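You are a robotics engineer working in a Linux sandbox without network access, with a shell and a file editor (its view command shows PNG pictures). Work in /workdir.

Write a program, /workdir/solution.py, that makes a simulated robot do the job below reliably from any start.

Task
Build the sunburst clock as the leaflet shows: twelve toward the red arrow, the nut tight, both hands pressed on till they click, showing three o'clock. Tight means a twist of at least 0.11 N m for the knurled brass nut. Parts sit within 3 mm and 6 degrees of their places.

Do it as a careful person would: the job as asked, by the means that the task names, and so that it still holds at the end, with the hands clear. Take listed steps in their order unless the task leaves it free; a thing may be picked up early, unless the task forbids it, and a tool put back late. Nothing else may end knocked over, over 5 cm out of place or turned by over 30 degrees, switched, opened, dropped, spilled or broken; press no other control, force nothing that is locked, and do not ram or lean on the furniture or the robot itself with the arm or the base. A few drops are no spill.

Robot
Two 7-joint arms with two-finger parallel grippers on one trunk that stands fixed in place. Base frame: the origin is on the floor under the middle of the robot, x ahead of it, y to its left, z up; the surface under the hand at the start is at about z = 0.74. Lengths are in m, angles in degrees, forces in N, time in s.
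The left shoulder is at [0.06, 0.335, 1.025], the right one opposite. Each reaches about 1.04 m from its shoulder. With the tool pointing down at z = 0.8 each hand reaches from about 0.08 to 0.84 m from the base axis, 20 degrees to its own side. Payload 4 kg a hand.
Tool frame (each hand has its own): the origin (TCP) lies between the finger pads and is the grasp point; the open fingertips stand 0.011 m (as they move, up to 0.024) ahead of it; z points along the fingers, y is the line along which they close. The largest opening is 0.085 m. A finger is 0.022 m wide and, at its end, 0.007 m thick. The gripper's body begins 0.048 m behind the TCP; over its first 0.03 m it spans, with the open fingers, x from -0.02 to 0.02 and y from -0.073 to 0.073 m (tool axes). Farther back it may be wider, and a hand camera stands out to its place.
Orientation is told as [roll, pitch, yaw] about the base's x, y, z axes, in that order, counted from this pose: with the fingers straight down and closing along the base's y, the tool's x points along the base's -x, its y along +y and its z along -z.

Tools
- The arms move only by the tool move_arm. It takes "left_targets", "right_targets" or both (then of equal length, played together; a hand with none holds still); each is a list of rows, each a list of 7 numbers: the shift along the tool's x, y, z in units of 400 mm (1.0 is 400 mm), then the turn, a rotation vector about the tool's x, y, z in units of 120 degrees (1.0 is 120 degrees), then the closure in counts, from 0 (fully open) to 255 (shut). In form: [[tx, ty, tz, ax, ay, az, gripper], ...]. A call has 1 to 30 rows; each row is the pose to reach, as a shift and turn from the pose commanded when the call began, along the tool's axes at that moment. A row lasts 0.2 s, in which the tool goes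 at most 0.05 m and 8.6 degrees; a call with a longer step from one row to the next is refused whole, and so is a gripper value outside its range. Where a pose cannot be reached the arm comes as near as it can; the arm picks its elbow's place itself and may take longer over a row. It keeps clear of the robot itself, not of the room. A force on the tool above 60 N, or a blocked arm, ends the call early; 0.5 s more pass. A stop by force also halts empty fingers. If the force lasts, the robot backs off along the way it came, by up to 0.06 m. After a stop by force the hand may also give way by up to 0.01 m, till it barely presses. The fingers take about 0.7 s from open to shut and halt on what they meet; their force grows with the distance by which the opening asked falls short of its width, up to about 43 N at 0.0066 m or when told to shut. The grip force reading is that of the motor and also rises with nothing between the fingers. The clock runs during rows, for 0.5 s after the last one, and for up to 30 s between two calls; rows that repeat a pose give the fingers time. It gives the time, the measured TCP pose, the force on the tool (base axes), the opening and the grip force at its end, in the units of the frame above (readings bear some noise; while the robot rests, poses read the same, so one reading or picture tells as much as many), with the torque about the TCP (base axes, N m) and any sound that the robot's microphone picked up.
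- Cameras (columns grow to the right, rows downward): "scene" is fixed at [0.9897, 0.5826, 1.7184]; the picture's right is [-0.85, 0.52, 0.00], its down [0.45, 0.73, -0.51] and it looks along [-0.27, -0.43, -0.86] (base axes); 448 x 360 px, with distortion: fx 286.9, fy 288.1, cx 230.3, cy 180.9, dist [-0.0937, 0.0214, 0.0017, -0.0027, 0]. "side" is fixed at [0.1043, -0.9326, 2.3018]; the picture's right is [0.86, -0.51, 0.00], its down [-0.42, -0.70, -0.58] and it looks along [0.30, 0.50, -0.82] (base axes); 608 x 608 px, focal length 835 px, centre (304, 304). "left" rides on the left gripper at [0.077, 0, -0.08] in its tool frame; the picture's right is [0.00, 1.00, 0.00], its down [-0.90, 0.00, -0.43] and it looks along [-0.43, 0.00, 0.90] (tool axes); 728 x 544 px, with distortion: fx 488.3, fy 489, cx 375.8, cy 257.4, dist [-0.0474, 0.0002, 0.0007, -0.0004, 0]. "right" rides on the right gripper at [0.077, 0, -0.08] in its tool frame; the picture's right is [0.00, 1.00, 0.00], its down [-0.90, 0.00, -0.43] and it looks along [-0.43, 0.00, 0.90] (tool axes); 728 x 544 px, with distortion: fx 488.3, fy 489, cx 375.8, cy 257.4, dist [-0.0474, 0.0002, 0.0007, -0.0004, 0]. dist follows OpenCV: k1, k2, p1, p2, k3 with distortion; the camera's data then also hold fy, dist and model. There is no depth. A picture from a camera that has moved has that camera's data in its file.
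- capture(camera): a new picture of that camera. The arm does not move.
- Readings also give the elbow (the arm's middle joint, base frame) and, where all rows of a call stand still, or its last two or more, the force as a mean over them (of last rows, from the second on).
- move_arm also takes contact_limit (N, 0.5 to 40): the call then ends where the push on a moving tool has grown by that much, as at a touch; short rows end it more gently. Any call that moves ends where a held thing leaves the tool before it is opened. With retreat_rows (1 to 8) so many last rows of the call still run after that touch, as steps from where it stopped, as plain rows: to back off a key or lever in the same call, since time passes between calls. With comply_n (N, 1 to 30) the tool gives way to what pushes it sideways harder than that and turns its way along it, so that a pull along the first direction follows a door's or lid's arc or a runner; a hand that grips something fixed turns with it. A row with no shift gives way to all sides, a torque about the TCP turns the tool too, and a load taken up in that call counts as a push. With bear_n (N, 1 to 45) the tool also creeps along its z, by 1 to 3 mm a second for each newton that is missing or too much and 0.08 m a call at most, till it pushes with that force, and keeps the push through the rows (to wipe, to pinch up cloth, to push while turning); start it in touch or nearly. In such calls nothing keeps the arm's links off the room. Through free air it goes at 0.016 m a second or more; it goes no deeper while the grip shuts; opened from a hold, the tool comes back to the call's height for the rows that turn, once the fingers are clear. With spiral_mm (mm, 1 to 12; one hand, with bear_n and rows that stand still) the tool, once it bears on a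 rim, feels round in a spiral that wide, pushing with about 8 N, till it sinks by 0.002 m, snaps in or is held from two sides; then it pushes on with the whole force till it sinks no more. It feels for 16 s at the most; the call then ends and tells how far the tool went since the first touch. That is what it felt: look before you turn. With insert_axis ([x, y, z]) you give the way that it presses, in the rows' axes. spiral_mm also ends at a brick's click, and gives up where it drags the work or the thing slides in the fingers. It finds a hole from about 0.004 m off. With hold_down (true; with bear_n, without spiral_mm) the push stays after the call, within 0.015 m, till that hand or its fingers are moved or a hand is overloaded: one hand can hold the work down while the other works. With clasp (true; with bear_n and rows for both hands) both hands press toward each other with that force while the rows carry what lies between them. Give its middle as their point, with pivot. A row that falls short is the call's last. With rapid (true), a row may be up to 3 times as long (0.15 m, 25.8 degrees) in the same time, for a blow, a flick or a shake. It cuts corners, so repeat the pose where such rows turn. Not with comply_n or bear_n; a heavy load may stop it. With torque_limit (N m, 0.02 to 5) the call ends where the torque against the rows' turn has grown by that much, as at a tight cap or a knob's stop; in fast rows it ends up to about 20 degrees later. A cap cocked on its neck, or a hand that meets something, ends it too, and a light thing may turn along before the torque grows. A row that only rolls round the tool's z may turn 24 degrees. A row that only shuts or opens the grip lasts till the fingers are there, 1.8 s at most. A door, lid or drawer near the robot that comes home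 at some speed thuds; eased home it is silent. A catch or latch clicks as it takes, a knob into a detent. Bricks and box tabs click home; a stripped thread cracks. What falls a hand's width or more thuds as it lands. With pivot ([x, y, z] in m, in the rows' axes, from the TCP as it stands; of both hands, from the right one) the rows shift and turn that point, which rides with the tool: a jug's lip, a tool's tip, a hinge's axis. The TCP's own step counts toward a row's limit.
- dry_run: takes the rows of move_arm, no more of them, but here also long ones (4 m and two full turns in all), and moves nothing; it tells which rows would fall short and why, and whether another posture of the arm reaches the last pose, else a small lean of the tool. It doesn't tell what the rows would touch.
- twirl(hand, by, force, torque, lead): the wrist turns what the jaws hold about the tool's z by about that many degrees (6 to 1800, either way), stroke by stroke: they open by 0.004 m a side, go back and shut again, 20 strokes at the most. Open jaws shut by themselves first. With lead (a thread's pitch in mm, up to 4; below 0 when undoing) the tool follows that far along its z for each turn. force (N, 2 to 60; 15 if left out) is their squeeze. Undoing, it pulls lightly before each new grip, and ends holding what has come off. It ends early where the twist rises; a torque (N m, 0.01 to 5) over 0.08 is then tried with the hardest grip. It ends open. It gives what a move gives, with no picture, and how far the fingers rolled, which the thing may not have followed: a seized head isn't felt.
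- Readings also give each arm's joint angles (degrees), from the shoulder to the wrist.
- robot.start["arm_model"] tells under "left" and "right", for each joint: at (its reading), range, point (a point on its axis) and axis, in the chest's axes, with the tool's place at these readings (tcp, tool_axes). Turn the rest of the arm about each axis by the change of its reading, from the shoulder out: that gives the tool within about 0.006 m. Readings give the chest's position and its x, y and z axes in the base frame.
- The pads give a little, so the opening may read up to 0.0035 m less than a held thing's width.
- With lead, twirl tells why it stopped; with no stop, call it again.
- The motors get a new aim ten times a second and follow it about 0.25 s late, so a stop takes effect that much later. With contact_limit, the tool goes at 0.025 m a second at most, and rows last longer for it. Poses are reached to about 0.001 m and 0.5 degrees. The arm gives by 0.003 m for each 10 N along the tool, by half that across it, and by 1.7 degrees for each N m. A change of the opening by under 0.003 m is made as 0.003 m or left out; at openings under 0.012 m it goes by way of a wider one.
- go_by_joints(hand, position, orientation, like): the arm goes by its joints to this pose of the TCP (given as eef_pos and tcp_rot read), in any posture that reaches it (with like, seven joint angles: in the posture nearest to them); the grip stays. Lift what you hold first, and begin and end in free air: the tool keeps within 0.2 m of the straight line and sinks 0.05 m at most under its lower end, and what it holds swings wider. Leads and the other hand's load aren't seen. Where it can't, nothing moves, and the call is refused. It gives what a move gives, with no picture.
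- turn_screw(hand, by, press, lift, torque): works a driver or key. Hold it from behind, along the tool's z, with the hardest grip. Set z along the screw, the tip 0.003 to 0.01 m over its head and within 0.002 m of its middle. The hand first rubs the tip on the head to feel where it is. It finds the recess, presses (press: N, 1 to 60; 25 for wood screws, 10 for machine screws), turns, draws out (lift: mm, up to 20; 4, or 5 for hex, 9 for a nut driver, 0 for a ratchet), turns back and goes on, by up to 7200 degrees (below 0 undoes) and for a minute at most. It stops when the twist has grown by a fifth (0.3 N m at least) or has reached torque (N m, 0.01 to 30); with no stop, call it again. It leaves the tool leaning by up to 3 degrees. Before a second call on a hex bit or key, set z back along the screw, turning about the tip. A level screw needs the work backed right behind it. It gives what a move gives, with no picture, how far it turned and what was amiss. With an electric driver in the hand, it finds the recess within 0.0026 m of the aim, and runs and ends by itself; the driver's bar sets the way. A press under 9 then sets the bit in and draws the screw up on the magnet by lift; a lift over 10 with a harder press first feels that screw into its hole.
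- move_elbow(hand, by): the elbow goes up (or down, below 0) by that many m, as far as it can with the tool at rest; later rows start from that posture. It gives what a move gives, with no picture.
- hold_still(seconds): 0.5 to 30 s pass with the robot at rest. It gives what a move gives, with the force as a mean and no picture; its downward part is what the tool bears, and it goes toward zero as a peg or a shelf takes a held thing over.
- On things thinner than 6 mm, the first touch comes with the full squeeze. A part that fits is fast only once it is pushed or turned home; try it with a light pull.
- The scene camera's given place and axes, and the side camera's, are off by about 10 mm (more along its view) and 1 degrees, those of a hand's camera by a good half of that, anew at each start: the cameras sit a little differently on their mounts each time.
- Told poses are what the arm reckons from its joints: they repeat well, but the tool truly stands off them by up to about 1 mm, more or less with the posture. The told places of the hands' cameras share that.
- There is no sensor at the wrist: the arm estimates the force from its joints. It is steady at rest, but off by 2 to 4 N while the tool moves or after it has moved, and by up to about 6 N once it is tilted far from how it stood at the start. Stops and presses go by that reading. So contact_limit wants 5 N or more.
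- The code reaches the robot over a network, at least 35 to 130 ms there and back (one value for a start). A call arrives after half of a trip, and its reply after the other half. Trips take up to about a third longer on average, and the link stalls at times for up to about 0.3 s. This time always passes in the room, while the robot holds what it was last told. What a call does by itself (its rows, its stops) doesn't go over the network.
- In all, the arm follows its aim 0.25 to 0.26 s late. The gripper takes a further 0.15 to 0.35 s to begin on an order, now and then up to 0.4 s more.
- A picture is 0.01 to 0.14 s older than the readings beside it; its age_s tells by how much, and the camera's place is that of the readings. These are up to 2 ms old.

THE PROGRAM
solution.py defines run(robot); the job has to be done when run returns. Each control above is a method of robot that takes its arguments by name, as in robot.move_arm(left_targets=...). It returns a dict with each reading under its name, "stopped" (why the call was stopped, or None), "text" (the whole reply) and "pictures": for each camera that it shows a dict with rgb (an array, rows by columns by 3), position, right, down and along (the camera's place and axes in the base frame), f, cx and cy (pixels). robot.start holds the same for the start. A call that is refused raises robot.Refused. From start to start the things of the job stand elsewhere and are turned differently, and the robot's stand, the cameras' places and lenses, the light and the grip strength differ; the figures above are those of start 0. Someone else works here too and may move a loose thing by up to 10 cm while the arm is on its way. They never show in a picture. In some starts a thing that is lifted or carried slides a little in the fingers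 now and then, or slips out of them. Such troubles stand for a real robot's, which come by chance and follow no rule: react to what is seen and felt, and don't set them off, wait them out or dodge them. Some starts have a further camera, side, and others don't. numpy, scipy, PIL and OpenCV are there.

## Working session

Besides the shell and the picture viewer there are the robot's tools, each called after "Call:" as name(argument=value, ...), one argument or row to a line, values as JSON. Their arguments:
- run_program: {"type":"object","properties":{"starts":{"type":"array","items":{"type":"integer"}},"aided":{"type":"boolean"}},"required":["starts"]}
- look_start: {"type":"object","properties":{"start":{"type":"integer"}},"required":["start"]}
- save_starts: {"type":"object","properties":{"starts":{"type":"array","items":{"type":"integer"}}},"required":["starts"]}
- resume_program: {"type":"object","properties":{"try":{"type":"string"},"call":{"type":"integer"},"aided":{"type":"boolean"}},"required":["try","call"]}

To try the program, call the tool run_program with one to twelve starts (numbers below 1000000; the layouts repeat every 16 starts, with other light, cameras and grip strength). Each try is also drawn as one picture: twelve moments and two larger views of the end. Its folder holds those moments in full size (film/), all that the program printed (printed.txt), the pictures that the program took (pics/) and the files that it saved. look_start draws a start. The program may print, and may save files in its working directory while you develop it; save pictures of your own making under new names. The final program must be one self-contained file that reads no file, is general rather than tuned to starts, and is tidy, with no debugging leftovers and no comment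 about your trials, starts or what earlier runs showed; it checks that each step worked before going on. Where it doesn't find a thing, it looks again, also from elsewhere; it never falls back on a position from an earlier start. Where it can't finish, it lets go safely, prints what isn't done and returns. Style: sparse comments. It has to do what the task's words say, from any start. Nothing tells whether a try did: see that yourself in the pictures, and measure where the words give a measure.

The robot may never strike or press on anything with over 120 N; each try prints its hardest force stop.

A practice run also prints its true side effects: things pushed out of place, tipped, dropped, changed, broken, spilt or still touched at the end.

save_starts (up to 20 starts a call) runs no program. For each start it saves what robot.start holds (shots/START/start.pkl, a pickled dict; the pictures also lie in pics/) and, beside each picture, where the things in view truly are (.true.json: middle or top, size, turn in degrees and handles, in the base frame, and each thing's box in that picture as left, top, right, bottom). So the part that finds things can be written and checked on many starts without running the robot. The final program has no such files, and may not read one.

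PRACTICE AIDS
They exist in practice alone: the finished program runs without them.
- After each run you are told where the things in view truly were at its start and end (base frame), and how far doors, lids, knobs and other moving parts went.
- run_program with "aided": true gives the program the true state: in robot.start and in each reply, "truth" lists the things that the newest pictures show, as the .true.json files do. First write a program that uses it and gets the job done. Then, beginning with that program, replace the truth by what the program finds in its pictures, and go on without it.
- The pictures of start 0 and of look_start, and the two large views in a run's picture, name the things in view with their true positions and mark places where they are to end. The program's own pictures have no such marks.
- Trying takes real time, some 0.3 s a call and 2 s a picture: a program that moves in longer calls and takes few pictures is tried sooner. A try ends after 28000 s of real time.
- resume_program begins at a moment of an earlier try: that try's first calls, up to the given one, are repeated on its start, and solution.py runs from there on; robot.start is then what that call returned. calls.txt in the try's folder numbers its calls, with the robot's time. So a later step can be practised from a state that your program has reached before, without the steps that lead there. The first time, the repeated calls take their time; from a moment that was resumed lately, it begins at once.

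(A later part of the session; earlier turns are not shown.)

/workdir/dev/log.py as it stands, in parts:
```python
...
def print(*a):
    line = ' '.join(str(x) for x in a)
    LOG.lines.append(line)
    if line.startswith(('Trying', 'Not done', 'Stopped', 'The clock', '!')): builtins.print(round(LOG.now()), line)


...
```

View /workdir/v/a.png

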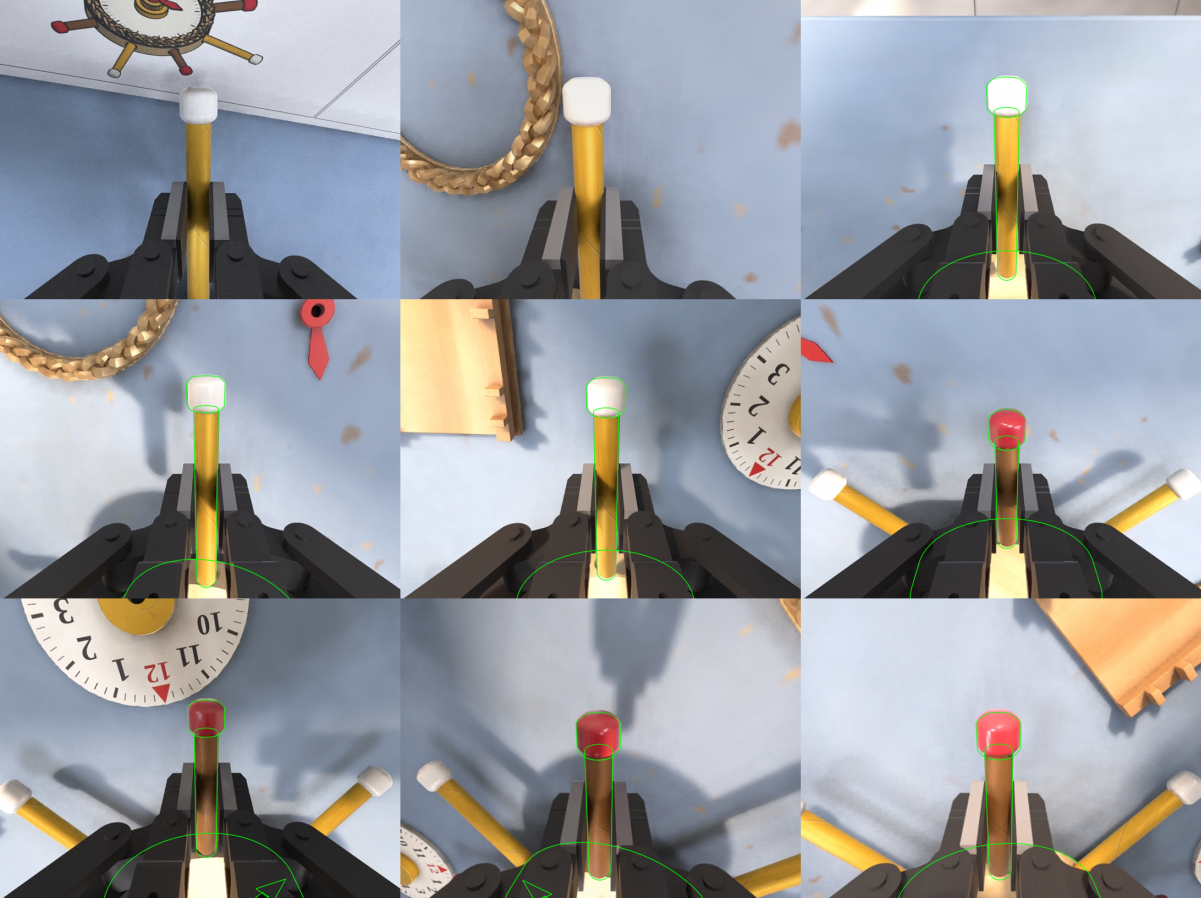

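```bash
cd /workdir; cat > solution.py <<'EOF'
import numpy as np
def run(robot):
    a='left'
    print(robot.start[a+'_eef_pos'], robot.start[a+'_tcp_rot'], robot.start[a+'_contact_force'])
    for c in ('left','scene'):
      for t in robot.capture(camera=c)['truth']:
        if 'hub' in t['name'] or 'leaf' in t['name'] or 'ray' in t['name'] and t['centre'][2] > 0.76: print({k:v for k,v in t.items() if k!='box'})
EOF
awk '$2>225 && $2<242' runs/025_start101/calls.txt
```

```text
104 225.6 s move_arm
105 228.3 s move_arm
106 230.0 s move_arm
107 230.4 s capture
108 234.1 s move_arm
109 235.9 s move_arm
110 238.3 s move_arm
111 240.0 s move_arm
```

Call:
resume_program(
  try="025_start101",
  call=108,
  aided=true,
)

```text
start 101: the program ran to its end; ended at 234 s after 2 calls; force stops 0; side effects: ck long is still touched; picture: runs/028_start101/film.png
truly, at the start (base frame, m): long gold ray middle [0.642, 0.389, 0.758], turned -75.0 degrees; long gold ray middle [0.656, 0.339, 0.758], turned -75.0 degrees; long gold ray middle [0.67, 0.289, 0.758], turned -75.0 degrees; long gold ray middle [0.683, 0.239, 0.758], turned -75.0 degrees; short brown ray middle [0.595, -0.183, 0.758], turned -90.0 degrees; short brown ray middle [0.595, -0.235, 0.758], turned -90.0 degrees; short brown ray middle [0.595, -0.287, 0.758], turned -90.0 degrees; short brown ray middle [0.595, -0.339, 0.758], turned -90.0 degrees; clock dial middle [0.878, 0.293, 0.747], turned 153.0 degrees; plaited bezel middle [0.745, -0.257, 0.746], turned 105.0 degrees; knurled brass nut middle [0.61, 0.07, 0.744], turned -97.0 degrees; short red hand middle [0.594, 0.001, 0.744], turned 62.0 degrees; long black hand middle [0.631, -0.064, 0.744], turned -69.0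 degrees; ray rest middle [0.592, -0.261, 0.749], turned -90.0 degrees; ray rest middle [0.66, 0.313, 0.749], turned -75.0 degrees; clock hub middle [0.745, 0.05, 0.778], turned -90.0 degrees
truly, at the end (base frame, m): long gold ray middle [0.642, 0.389, 0.758], turned -75.0 degrees; long gold ray middle [0.656, 0.339, 0.758], turned -75.0 degrees; long gold ray middle [0.67, 0.289, 0.758], turned -75.0 degrees; long gold ray middle [0.88, 0.049, 0.766], turned -92.0 degrees; short brown ray middle [0.595, -0.183, 0.758], turned -90.0 degrees; short brown ray middle [0.595, -0.235, 0.758], turned -90.0 degrees; short brown ray middle [0.595, -0.287, 0.758], turned -90.0 degrees; short brown ray middle [0.595, -0.339, 0.758], turned -90.0 degrees; clock dial middle [0.878, 0.293, 0.747], turned 153.0 degrees; plaited bezel middle [0.745, -0.257, 0.746], turned 105.0 degrees; knurled brass nut middle [0.586, 0.191, 0.744], turned -98.0 degrees; short red hand middle [0.594, 0.001, 0.744], turned 62.0 degrees; long black hand middle [0.724, -0.403, 0.744], turned -69.0 degrees; clock hub middle [0.745, 0.05, 0.778], turned -90.0 degrees; leaflet middle [1.008, -0.036, 0.873], turned -97.0 degrees; ray rest middle [0.66, 0.313, 0.749], turned -75.0 degrees
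[0.8766, 0.0531, 0.784] [16.3, 22.7, -174.2] [-1.5, -1.1, 1.7]
{'name': 'long gold ray', 'centre': [0.88, 0.049, 0.766], 'size': [0.016, 0.016, 0.113], 'yaw': -92.0, 'tilt': 81, 'foot_top_z': [0.747, 0.785]}
{'name': 'clock hub', 'centre': [0.745, 0.05, 0.778], 'size': [0.14, 0.14, 0.076], 'yaw': -90.0, 'tilt': 0, 'foot_top_z': [0.74, 0.816]}
{'name': 'leaflet', 'centre': [1.008, -0.036, 0.873], 'size': [0.42, 0.193, 0.265], 'yaw': -97.0, 'tilt': 0, 'foot_top_z': [0.74, 1.005]}
{'name': 'long gold ray', 'centre': [0.88, 0.049, 0.766], 'size': [0.016, 0.016, 0.113], 'yaw': -92.0, 'tilt': 81, 'foot_top_z': [0.747, 0.785]}
{'name': 'clock hub', 'centre': [0.745, 0.05, 0.778], 'size': [0.14, 0.14, 0.076], 'yaw': -90.0, 'tilt': 0, 'foot_top_z': [0.74, 0.816]}
{'name': 'leaflet', 'centre': [1.008, -0.036, 0.873], 'size': [0.42, 0.193, 0.265], 'yaw': -97.0, 'tilt': 0, 'foot_top_z': [0.74, 1.005]}
```

```bash
cd /workdir; ls; ls src dev runs; wc -l src/*; cat dev/build.sh
```

```text
__pycache__
dev
pics
runs
shots
solution.py
src
start0
tmp
v
dev:
aided.py
b_view_old.py
ba.pkl
base.py
brown.py
build.sh
cal0.py
cal1.py
cls.py
data.py
det1.py
e_job_old.py
exp_common.py
kin.py
lib0.py
lib1.py
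log.py
mont.py
mounts.pkl
mounts1.pkl
ov.py
plantest.py
stats.py
t_clock.py
t_held.py
t_pre.py
t_stock.py
vis0.py

runs:
002_start9
003_start0
004_start0
005_start0
005_start3
006_start3
007_start3
008_start3
009_start3
010_start3
011_start3
012_start3
013_start3
014_start3
015_start3
016_start3
017_start3
018_start3
019_start3
020_start0
020_start3
021_start3
022_start1
022_start10
022_start11
022_start12
022_start14
022_start15
022_start2
022_start4
022_start5
022_start6
022_start7
022_start9
025_start100
025_start101
025_start103
025_start104
025_start105
025_start107
025_start110
025_start111
025_start112
025_start114
025_start125
025_start129
026_start101
027_start111
028_start101

src:
a_geom.py
b_view.py
c_arm.py
d_bench.py
e_job.py
  261 src/a_geom.py
  249 src/b_view.py
  158 src/c_arm.py
  157 src/d_bench.py
  556 src/e_job.py
 1381 total
#!/bin/sh
cd /workdir
SRC="src/a_geom.py src/b_view.py src/c_arm.py src/d_bench.py src/e_job.py"
case "$1" in
 final) cat $SRC > solution.py;;
 log) cat $SRC dev/log.py > solution.py;;
 *) cat $SRC dev/log.py "$1" > solution.py;;
esac
python3 -m py_compile solution.py && wc -l solution.py
```

```bash
cd /workdir; cat src/a_geom.py src/b_view.py
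```

```text
"""Builds the sunburst clock. Lengths are in mm and angles in degrees; a pose is a 4x4 matrix."""
from contextlib import suppress
from functools import cached_property

import cv2
import numpy as np
from numpy.linalg import inv, norm
from scipy.ndimage import gaussian_filter1d
from scipy.spatial.transform import Rotation


class Trouble(Exception):
    pass


# ---------------------------------------------------------------- geometry

DOWN = np.diag([1.0, -1.0, -1.0, 1.0])


def wrap(a):
    return (a + 180) % 360 - 180


def sin(a):
    return np.sin(np.radians(a))


def cos(a):
    return np.cos(np.radians(a))


def bearing(v):
    return np.degrees(np.arctan2(v[..., 1], v[..., 0]))


def pose(x=0, y=0, z=0, yaw=0, roll=0, pitch=0):
    """One pose, or an array of them if the arguments are arrays."""
    args = np.stack(np.broadcast_arrays(x, y, z, yaw, roll, pitch), -1).astype(float)
    flat = args.reshape(-1, 6)
    T = np.tile(np.eye(4), (len(flat), 1, 1))
    T[:, :3, :3] = Rotation.from_euler('ZXY', flat[:, 3:], degrees=True).as_matrix()
    T[:, :3, 3] = flat[:, :3]
    return T.reshape(args.shape[:-1] + (4, 4))


def turned(vector, shift=(0, 0, 0)):
    T = np.eye(4)
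    T[:3, :3] = Rotation.from_rotvec(vector, degrees=True).as_matrix()
    T[:3, 3] = shift
    return T


def rotvec(T):
    return Rotation.from_matrix(T[:3, :3]).as_rotvec(degrees=True)


def moved(T, shift):
    T = T.copy()
    T[..., :3, 3] += shift
    return T


def raised(T, dz):
    return moved(T, (0, 0, dz))


def place(T, points):
    return points @ np.swapaxes(T[..., :3, :3], -1, -2) + T[..., None, :3, 3]


def at(T):
    return T[..., :3, 3]


def yaw_of(T):
    return bearing(T[..., :3, 0])


def heading(T):
    """Where the camera side of a tool points, whatever the tool's lean."""
    return np.degrees(np.arctan2(T[..., 1, 0] + T[..., 0, 1], T[..., 0, 0] - T[..., 1, 1]))


def tilt(T):
    return np.degrees(np.arccos(np.clip(np.abs(T[..., 2, 2]), 0, 1)))


def grid(*axes):
    return [a.ravel() for a in np.meshgrid(*axes, indexing='ij')]


def ring(r, z, n=60):
    a = np.arange(n) * 360 / n
    return np.stack([r * cos(a), r * sin(a), np.full(n, float(z))], -1)


def lathe(*profile):
    return np.vstack([ring(r, z) for r, z in profile])


def rod(*profile):
    return lathe(*profile)[:, [2, 0, 1]]


def box(x, y, z, step=1e9):
    axes = [np.linspace(a, b, int(np.ceil(abs(b - a) / step)) + 1) for a, b in (x, y, z)]
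    return np.stack(grid(*axes), -1)


def kite(z, *outline):
    return np.array([(x, s * y, z) for x, y in outline for s in (1, -1)], float)


# ---------------------------------------------------------------- the kit

NAMES = {'long': 'long gold rays', 'short': 'short brown rays', 'dial': 'dial', 'bezel': 'bezel',
         'nut': 'nut', 'red': 'short red hand', 'black': 'long black hand', 'hub': 'hub'}
HUB_RADIUS, HUB_HEIGHT, HOLE_Z, HOLE_DEPTH, PIN_TOP = 70, 38, -10, 27.5, 38
HALF = {'long': 56.5, 'short': 40.5}
HOLES = {'long': (0, 90, 180, -90), 'short': (45, 135, -135, -45)}
RAY_FOR = {hole: kind for kind in HOLES for hole in HOLES[kind]}
SLOTS, REST_Z = (-78, -26, 26, 78), 17.5
SEAT = {'dial': 0, 'bezel': 0, 'nut': 13, 'red': 23, 'black': 31}
LOOSE = {'dial': 0, 'bezel': 0, 'nut': 19, 'red': 24, 'black': 32}  # before screwing or pressing
POINTS_TO = {'dial': 0, 'red': -90, 'black': 0}
WIDTH = {'long': 10.6, 'short': 10.6, 'dial': 35, 'bezel': 13, 'nut': 24, 'red': 14.4, 'black': 14.4}
TIP_FLOOR = {'dial': 5.2, 'bezel': 4.5, 'nut': 1.6, 'red': 2.2, 'black': 2.2}


def ray_shape(half, stick, cap):
    return [(stick, rod((3.8, -half), (5.3, 2 - half), (5.3, half - 13))),
            (cap, rod((6.8, half - 13), (8, half - 11.5), (8, half - 2), (6, half)))]


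def rest_shape(half, rails):
    return [('warm', box((-half, half), (-100, 100), (0, 5)))] + \
           [(None, box((u - 3.5, u + 3.5), (-100, 100), (5, 12))) for u in rails] + \
           [(None, box((u - 3.5, u + 3.5), (y - 11.5, y + 11.5), (12, 18))) for u in rails for y in SLOTS]


# Convex pieces with their colours, from the bottom up. A part's x is where its cap, blade, twelve or arrow points.
SHAPES = {
    'hub': [('warm', lathe((70, -20), (70, 0))),
            ('red', kite(0, (52.3, 8.5), (69.3, 0))),
            ('red', kite(0, (27.5, 3), (53, 3))),
            (None, lathe((3.85, 0), (3.85, 22), (1.7, PIN_TOP)))],
    'long': ray_shape(HALF['long'], 'gold', 'white'),
    'short': ray_shape(HALF['short'], 'brown', 'red'),
    'long rest': rest_shape(49, (-37.5, 37.5)),
    'short rest': rest_shape(33, (-22, 22)),
    'dial': [('white', lathe((56, 0), (56, 3))),
             ('red', kite(3, (44.7, 5.4), (55, 0))),
             ('gold', lathe((17.5, 3), (17.5, 13)))],
    'bezel': [('warm', lathe((69.5, 0), (69.5, 9), (66, 12))), ('gap', ring(57, 5))],
    'nut': [('gold', lathe((12, 0), (12, 8)))],
    'red': [('red', kite(0.8, (6, 1.8), (24, 5.25), (34.5, 0))), ('red', lathe((7.2, 0), (7.2, 8)))],
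    'black': [('dark', kite(0.8, (6, 1.5), (35.5, 4), (50.5, 0))), ('dark', lathe((7.2, 0), (7.2, 8)))],
}
ARC = np.vstack([ring(r, z, 24)[:2] for r in (57, 70) for z in (0, 12)])
SOLIDS = {kind: [points for _, points in pieces] for kind, pieces in SHAPES.items()}
SOLIDS['bezel'] = [place(pose(yaw=a), ARC) for a in range(0, 360, 15)]


class Thing:
    def __init__(self, kind, T):
        self.kind, self.T = kind, T

    def solids(self):
        return [place(self.T, points) for points in SOLIDS[self.kind]]

    def points(self):
        points = np.vstack(SOLIDS[self.kind])
        if self.kind in HALF:
            half = HALF[self.kind]
            points = np.vstack([points[::5], box((-half, half), (-3.7, 3.7), (-3.7, 3.7), 8)])
        return points


# ---------------------------------------------------------------- the gripper

CAMERA = np.array([77.0, 0.0, -80.0])
OPEN = 85.2


def tip_z(opening):
    """How far the fingertips stand ahead of the TCP."""
    return np.sqrt(57 ** 2 - (opening / 2 - 6.3) ** 2) - 33


def gripper(opening, step=1e9):
    y, z = opening / 2, tip_z(opening)
    finger = [box((-11, 11), (y, y + 7.5), (z - 38, z), step),
              box((-12, 12), (y + 6, y + 14), (z - 40, z - 9), step),
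              box((-14, 14), (y, y + 20), (z - 62, z - 38), 2 * step),
              box((-14, 14), (y + 15, y + 45), (z - 66, z - 44), 2 * step)]
    return finger + [points * (1, -1, 1) for points in finger]


BODY = np.vstack([box((-20, 20), (-73, 73), (-48, -48), 7), ring(44, -78, 40), box((40, 100), (-25, 25), (-62, -62), 7)])


def hand_points(*openings):
    return np.vstack([points for o in openings for points in gripper(o, 6)] + [BODY])


def fingers_at(z, turn, pitch, opening, back):
    """The pose of a leaning tool whose lowest corner is at that height, set back toward that corner."""
    return pose(0, 0, z + (11 - back) * sin(pitch), turn, 0, -pitch) @ DOWN @ pose(back, 0, -tip_z(opening))


def boss_grasp(kind, turn, pitch):
    return fingers_at(TIP_FLOOR[kind], turn, pitch, WIDTH[kind], np.clip(pitch / 2 - 3, 0, 6))


def grasps(kind):
    """Tool poses in the part's frame from which it can be gripped, with a cost for each."""
    if kind in HALF:
        along = (4, 9, -3, 15) if kind == 'long' else (3, -1, 6, 9, 13)
        u, side, pitch, roll, past = grid(along, (0, 180), range(-10, 36, 5), range(-25, 26, 5), (6, 4))
        G = pose(u, 0, 0, side, roll, -pitch) @ DOWN @ pose(z=past - tip_z(WIDTH[kind]))
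        return G, side / 30 + np.abs(u - 4) / 8 + (6 - past)
    turn, pitch = grid(range(0, 360, 10), (0, 2, 4, 6, 9, 12, 15, 18, 22, 26, 30, 35, 40))
    if kind != 'bezel':
        return boss_grasp(kind, turn, pitch), pitch / 8
    turn, pitch, side = [np.tile(a, 2) for a in (turn, pitch)] + [np.repeat((90, -90), len(turn))]
    steep = pitch > 22  # only good for fetching it nearer
    G = fingers_at(TIP_FLOOR[kind] - 2.5 * steep, side, pitch, WIDTH[kind], 5 * steep)
    return pose(yaw=turn) @ pose(63.2) @ G, pitch / 4 + 40 * steep


GRASPS = {kind: grasps(kind) for kind in WIDTH}


class Relief:
    """Heights of what stands on the table, in cells of 1 mm."""
    CORNER, SIZE = np.array([300, -800]), (800, 1600)

    def __init__(self, things, table):
        solids = [points for thing in things for points in thing.solids()]
        self.z = np.full(self.SIZE, table, np.float32)
        for points in sorted(solids, key=lambda p: p[:, 2].max()):
            outline = cv2.convexHull(np.round(points[:, 1::-1] - self.CORNER[::-1]).astype(np.int32))
            cv2.fillConvexPoly(self.z, outline, float(points[:, 2].max()))
        self.grown = {}

    def clearance(self, T, points, margin):
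        """The least height of the points over everything within the margin, for each pose."""
        if margin not in self.grown:
            self.grown[margin] = cv2.dilate(self.z, cv2.getStructuringElement(cv2.MORPH_ELLIPSE, (2 * margin + 1,) * 2))
        P = place(T.astype(np.float32), points.astype(np.float32))
        i, j = [np.clip(P[..., k] - self.CORNER[k] + 0.5, 0, self.SIZE[k] - 1).astype(int) for k in (0, 1)]
        return (P[..., 2] - self.grown[margin][i, j]).min(-1)

    def crowding(self, T, points):
        """No cost with room to spare, an infinite one for a collision."""
        cost = np.where(self.clearance(T, points, 1) < 0.8, np.inf, 0)
        for margin, fine in ((2, 4), (4, 2), (7, 1)):
            free = np.isfinite(cost)
            cost[free] += fine * (self.clearance(T[free], points, margin) < 1.2)
        return cost


# ---------------------------------------------------------------- pictures

def rows(x, ys, z, step):
    return np.vstack([box(x, (y, y), (z, z), step) for y in ys])


def rings(radii, z, n):
    return np.vstack([ring(r, z, n) for r in radii])


def stick_pattern(colour, half):
    inner = rows((half - 16, 2 - half), (-2.5, 2.5), 0, 6)
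    end = rows((3 - half, 7 - half), (-2, 2), 0, 4), rows((-3 - half, -6 - half), (-2, 2), 0, 3)
    return [(colour, inner, rows((3 - half, half - 16), (y,), 0, 6)) for y in (-8.5, 8.5)] + [(colour, *end)]


def rest_pattern(half):
    inner = rows((6 - half, half - 6), (0, -47, 47, -93, 93), 5, half / 2)
    beside = np.vstack([box((half + 7,) * 2, (-95, 95), (5, 5), 13), rows((5 - half, half - 5), (108,), 5, 9)])
    return [('warm', inner, beside * (side, side, 1)) for side in (1, -1)]


def hand_pattern(colour, start, end, flank):
    return [(colour, ring(4.8, 5, 8), ring(11.5, 4, 14)[1:]),
            (colour, rows((start, end), (-1, 1), 0.8, 3), rows((start, end), (-flank, flank), 0.8, 3))]


def cap_pattern(colour, half, step):
    cap, around = [ring(r, 0, 10) + (half - 6.5, 0, 0) for r in (3.5, 13)]
    return colour, cap, np.vstack([around, rows((half - 16, half - 56), (0,), 0, step)])


# For each kind of thing: colours, each with points that have it and points that do not.
PATTERNS = {
    'hub': [('warm', rings((25, 47, 64), -1, 16)[::-1], ring(80, -9, 36)),
            ('red', rows((32, 62), (0,), 0, 5), rows((32, 62), (-13, 13), 0, 10))],
    'rim': [('warm', rings((61, 66), 0, 24), ring(80, -5, 48))],
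    'dial': [('gold', rings((10, 14), 8, 10), ring(25, 5, 16)),
             ('white', ring(30, 3, 16), ring(13, 8, 8)),
             ('red', rows((47, 50), (-1, 1), 3, 3), rows((48, 48), (-11, 11), 3, 1))],
    'bezel': [('braid', rings((61, 66), 6, 24), rings((50, 77), 6, 24))],
    'nut': [('warm', rings((7.5, 9.5), 5, 10), ring(16, 4, 16))],
    'red': hand_pattern('red', 15, 29, 8),
    'black': hand_pattern('dark', 20, 42, 7),
    'long': [*stick_pattern('gold', HALF['long']), cap_pattern('white', HALF['long'], 4)],
    'short': [cap_pattern('red', HALF['short'], 40), *stick_pattern('brown', HALF['short'])],
    'long rest': rest_pattern(49),
    'short rest': rest_pattern(33),
}
FLANKS = {'long': PATTERNS['long'][:2], 'short': PATTERNS['short'][1:3]}
CAPS = {'long': PATTERNS['long'][3:], 'short': PATTERNS['short'][:1]}
ANY_TURN = np.arange(0, 360, 4.0)
# The step and the turns of a search, and the score that is enough.
SEARCH = {'hub': (6, ANY_TURN, 0.3), 'long rest': (6, ANY_TURN[:45], 0.35), 'short rest': (6, ANY_TURN[:45], 0.35),
          'dial': (3, ANY_TURN, 0.4), 'bezel': (3, [0], 0.5), 'long': (2.5, ANY_TURN, 0.4), 'short': (2, ANY_TURN, 0.4),
          'nut': (2, [0], 0.7), 'red': (1.5, ANY_TURN, 0.6), 'black': (2, ANY_TURN, 0.68)}
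WORK_AREA = (430, 1000), (-650, 650)
FLAT = (5, 5, 0, 5, 0, 0)  # how far a pose may stray in x, y, z, yaw, roll and pitch


def ramp(x, low, high):
    return np.clip((x - low) / (high - low), 0, 1)


class Camera:
    def __init__(self):
        self.error = np.zeros(6)  # of its mount: shift and turn
        self.tint = None          # the colour that the table has in its pictures


class View:
    """A hand camera's picture, freed from distortion."""

    def __init__(self, picture, camera, tool, opening):
        self.K = np.array([[picture['f'], 0, picture['cx']], [0, picture.get('fy', picture['f']), picture['cy']], [0, 0, 1]])
        self.rgb = cv2.undistort(np.asarray(picture['rgb'], np.float32), self.K, np.array(picture.get('dist', np.zeros(5)), float))
        self.camera, self.tool, self.opening = camera, tool, opening
        self.told = np.eye(4)
        self.told[:3, :3] = Rotation.from_matrix(np.array([picture[k] for k in ('right', 'down', 'along')]).T).as_matrix()
        self.told[:3, 3] = place(tool, CAMERA[None])[0]
        if camera.tint is None:
            colours = np.log(cv2.blur(self.rgb, (7, 7)) + 8).reshape(-1, 3)
            bluest = np.argsort(colours[:, 0] - colours[:, 2])[len(colours) // 20:len(colours) // 3]
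            camera.tint = colours[bluest].mean(0) - colours[bluest].mean()

    @property
    def T(self):
        return self.told @ turned(self.camera.error[3:], self.camera.error[:3])

    def pixel(self, points, T=np.eye(4)):
        M = (self.K @ (inv(self.T) @ T)[..., :3, :]).astype(np.float32)
        h = M[..., :3] @ points.T.astype(np.float32) + M[..., 3:]
        return np.swapaxes(h[..., :2, :] / np.maximum(h[..., 2:, :], 1), -1, -2)

    def scale(self, T):
        """Pixels to the millimetre at a pose."""
        return self.K[0, 0] / max((inv(self.T) @ T)[2, 3], 50)

    def pick(self, image, uv):
        u, v = [np.clip(uv[..., k] + 0.5, 0, image.shape[1 - k] - 1).astype(np.int32) for k in (0, 1)]
        return image[v, u]

    @cached_property
    def colours(self):
        """How much each pixel has of each colour, from 0 to 1."""
        r, g, b = np.moveaxis(np.log(cv2.GaussianBlur(self.rgb, (0, 0), 0.8) + 8) - self.camera.tint, -1, 0)
        rg, gb, light = r - g, g - b, (r + g + b) / 3
        shade = cv2.morphologyEx(cv2.blur(light, (7, 7)), cv2.MORPH_CLOSE, np.ones((75, 75))) - light
        grain = np.sqrt(np.abs(cv2.cornerMinEigenVal(np.float32(light), 9)))
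        bleached = ramp(self.rgb[..., 1] - self.rgb[..., 2], 6, 20) * (self.rgb[..., 1] > 247)
        red, gold, grey = ramp(rg - gb, 0.15, 0.45), ramp(gb - rg, 0.25, 0.45), ramp(rg + gb, 0.55, 0.4)
        warm = np.maximum(ramp(gb, 0.17, 0.29), bleached) * (1 - red)
        dark = ramp(shade + 2 * np.clip(rg + gb, 0, 0.15), 0.35, 0.6) * grey
        return {'red': red, 'gold': gold, 'dark': dark, 'warm': warm, 'braid': warm * ramp(grain, 0.02, 0.045),
                'brown': 5 * ramp(rg + gb, 0.4, 1.4) * (1 - red) * (1 - gold),  # only its contrast tells it from wood
                'white': ramp(rg + gb, 0.08, 0.18) * grey * (1 - dark), 'table': ramp(rg + gb, 0.14, 0.08)}

    @cached_property
    def contrasts(self):
        """For each colour, a picture in which it is brighter than its surroundings."""
        r, g, b = np.moveaxis(self.rgb * np.exp((-0.12, 0, 0.14) - self.camera.tint), -1, 0).astype(np.float32)
        return {'warm': r - b, 'gap': b - r, 'gold': g - b, 'red': r - g, 'brown': -b, 'dark': -g, 'white': np.minimum(r, b),
                'shiny': self.rgb / 2, 'bore': self.rgb / 2}  # these two may differ in any way

    def open_area(self, covers=()):
        """The pixels that show neither the fingers nor any of these solids."""
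        hidden = np.pad(np.zeros(np.subtract(self.rgb.shape[:2], 4), np.uint8), 2, constant_values=1)
        for points in [place(self.tool, finger) for finger in gripper(self.opening)] + list(covers):
            uv = self.pixel(points)
            if np.abs(uv).max() < 1e4:
                cv2.fillConvexPoly(hidden, cv2.convexHull(np.round(uv).astype(np.int32)), 1)
        return cv2.dilate(hidden, np.ones((5, 5))) == 0

    def match(self, pattern, poses, covers=()):
        """How well the picture agrees with the pattern at each pose, from 0 to about 1."""
        seen = self.open_area(covers)
        score = np.ones(len(poses))
        for colour, *sets in pattern:
            image = np.dstack([self.colours[colour] * seen, seen]).astype(np.float32)
            left = np.flatnonzero(score > 0.1)
            for chosen in np.array_split(left, len(left) // 10000 + 1):
                inner, outer = [self.pick(image, self.pixel(points, poses[chosen])).mean(1) + (0, 1e-6) for points in sets]
                contrast = inner[:, 0] / inner[:, 1] - outer[:, 0] / outer[:, 1]
                score[chosen] *= np.interp(contrast, (0, 1, 3), (0, 1, 1.1)) * ramp(np.minimum(inner, outer)[:, 1], 0.1, 0.6)
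        return np.where(score > 0.1, score, 0)

    def best(self, pattern, poses, covers=()):
        poses = poses.reshape(-1, 4, 4)
        score = self.match(pattern, poses, covers)
        good = poses[score >= 0.97 * score.max()]
        return score.max(), good[norm(good - good.mean(0), axis=(1, 2)).argmin()]

    def search(self, kind, z, covers=(), area=WORK_AREA):
        """Scores and poses of the things of a kind that seem to lie at that height."""
        step, turns, enough = SEARCH[kind]
        colour, inner, _ = PATTERNS[kind][0]
        x, y = grid(*[np.arange(*span, step) for span in area])
        uv = self.pixel(np.c_[x, y, np.full(len(x), z + inner[0, 2])])
        hit = self.pick(self.colours[colour] * self.open_area(covers), uv) > 0.6
        poses = (pose(x[hit], y[hit], z)[:, None] @ pose(yaw=turns) @ pose(*-inner[0, :2])).reshape(-1, 4, 4)
        score = self.match(PATTERNS[kind], poses, covers)
        found = []
        while len(found) < 6 and score.size and score.max() > enough / 2:
            first = poses[score.argmax()]
            T = self.refine(SHAPES[kind], first, FLAT, covers)
            found.append((max(score.max(), *self.match(PATTERNS[kind], T[None], covers)), T))
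            score[norm(at(poses) - at(first), axis=1) < 6 * step] = 0
        return [(score, T) for score, T in found if score > enough]

    def edges(self, pieces, T, width, covers=()):
        """For each piece: the points of its outline that are in sight, their normals, and the edges near them."""
        for k, (colour, points) in enumerate(pieces):
            if colour is None:
                continue
            uv = self.pixel(points, T)
            hull = cv2.convexHull(np.ascontiguousarray(uv), returnPoints=False)[:, 0]
            hull = np.r_[hull, hull[0]]
            sides = np.diff(uv[hull], axis=0)
            length = np.r_[0, np.cumsum(norm(sides, axis=1))]
            along = np.arange(0, length[-1], max(2.5, length[-1] / 200))
            P = np.stack([np.interp(along, length, axis) for axis in points[hull].T], -1)
            tangent = sides[np.searchsorted(length, along, 'right') - 1]
            tangent /= norm(tangent, axis=1)[:, None]
            normal = tangent[:, ::-1] * (1, -1)

            offsets = np.arange(-width - 2, width + 2.1, 0.5)
            lines = self.pixel(P, T)[:, None] + offsets[:, None] * normal[:, None]
            profile = sum(cv2.remap(self.contrasts[colour], np.float32(lines + s * tangent[:, None]), None, cv2.INTER_LINEAR)
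                          for s in (-1, 0, 1)) / 3
            fall = -2 * gaussian_filter1d(profile, 1.6, axis=1, order=1, mode='nearest')
            fall = norm(fall, axis=2) if fall.ndim == 3 else fall
            others = [place(T, p) for j, (c, p) in enumerate(pieces) if j > k or j < k and c == colour]
            seen = self.pick(self.open_area([*covers, *others]), lines)
            i, j = np.arange(len(P)), (fall * seen)[:, 4:-4].argmax(1) + 4
            a, b, c = fall[i, j - 1], fall[i, j], fall[i, j + 1]
            edge = lines[i, j] + normal * (0.25 * (a - c) / np.minimum(a - 2 * b + c, -1e-6))[:, None]
            edge[(b < a) | (b < c) | (b < 3) | ~seen[i, j]] = np.nan
            yield np.c_[P, normal, edge][seen[:, len(offsets) // 2]]

    def agreement(self, pieces, T):
        """For each piece in sight, the share of its outline along which an edge runs."""
        near = 0.6 * self.scale(T)
        return [np.mean(norm(self.pixel(e[:, :3], T) - e[:, 5:], axis=1) < near)
                for e in self.edges(pieces, T, 2 * near) if len(e) > 25] or [0]

    def refine(self, pieces, T, spread, covers=(), reach=4, pivot=None):
        """The pose near T at which the outline fits best; it strays along and about the axes of the pivot."""
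        pivot = T if pivot is None else pivot

        def scene(x):
            return [(self, pieces, pivot @ pose(*x) @ inv(pivot) @ T)]

        widths = np.geomspace(max(reach * self.scale(T), 3), 2.5, 3)
        return scene(adjust(scene, np.array(spread), widths, covers))[0][2]


def adjust(scene, spread, widths, covers=()):
    """Fits outlines to edges. scene(x) lists views with pieces and poses; spread is how far x is likely to stray."""
    x = np.zeros(len(spread))
    for width in widths:
        found = [np.vstack(list(view.edges(pieces, T, width, covers))) for view, pieces, T in scene(x * spread)]
        found = [e[np.isfinite(e[:, 5])] for e in found]

        def misses(x):
            return np.concatenate([((view.pixel(e[:, :3], T) - e[:, 5:]) * e[:, 3:5]).sum(1)
                                   for (view, _, T), e in zip(scene(x * spread), found)])

        for _ in range(4):
            miss = misses(x)
            J = np.stack([(misses(x + 0.02 * e) - miss) / 0.02 for e in np.eye(len(x))], 1)
            JW = J.T / (1 + (miss / max(width / 4, 0.7)) ** 2) * min(1, 30 * len(found) / max(len(miss), 1))
            x = x - np.linalg.solve(JW @ J + np.eye(len(x)), JW @ miss + x)
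    return x * spread


def calibrate(views, hub):
    """Finds the errors of the cameras' mounts, and with them the hub's true place."""
    cameras = list({view.camera: None for view in views})

    def scene(x):
        own = dict(zip(cameras, x[1:].reshape(-1, 8)))
        for camera in cameras:
            camera.error = own[camera][2:]
        return [(view, SHAPES['hub'][:1], moved(hub, (*own[view.camera][:2], x[0]))) for view in views]

    spread = np.array([20] + [20, 20, 7, 7, 7, 0.6, 0.6, 0.6] * len(cameras))
    return scene(adjust(scene, spread, (50, 30, 12, 6, 3)))[0][2]
```

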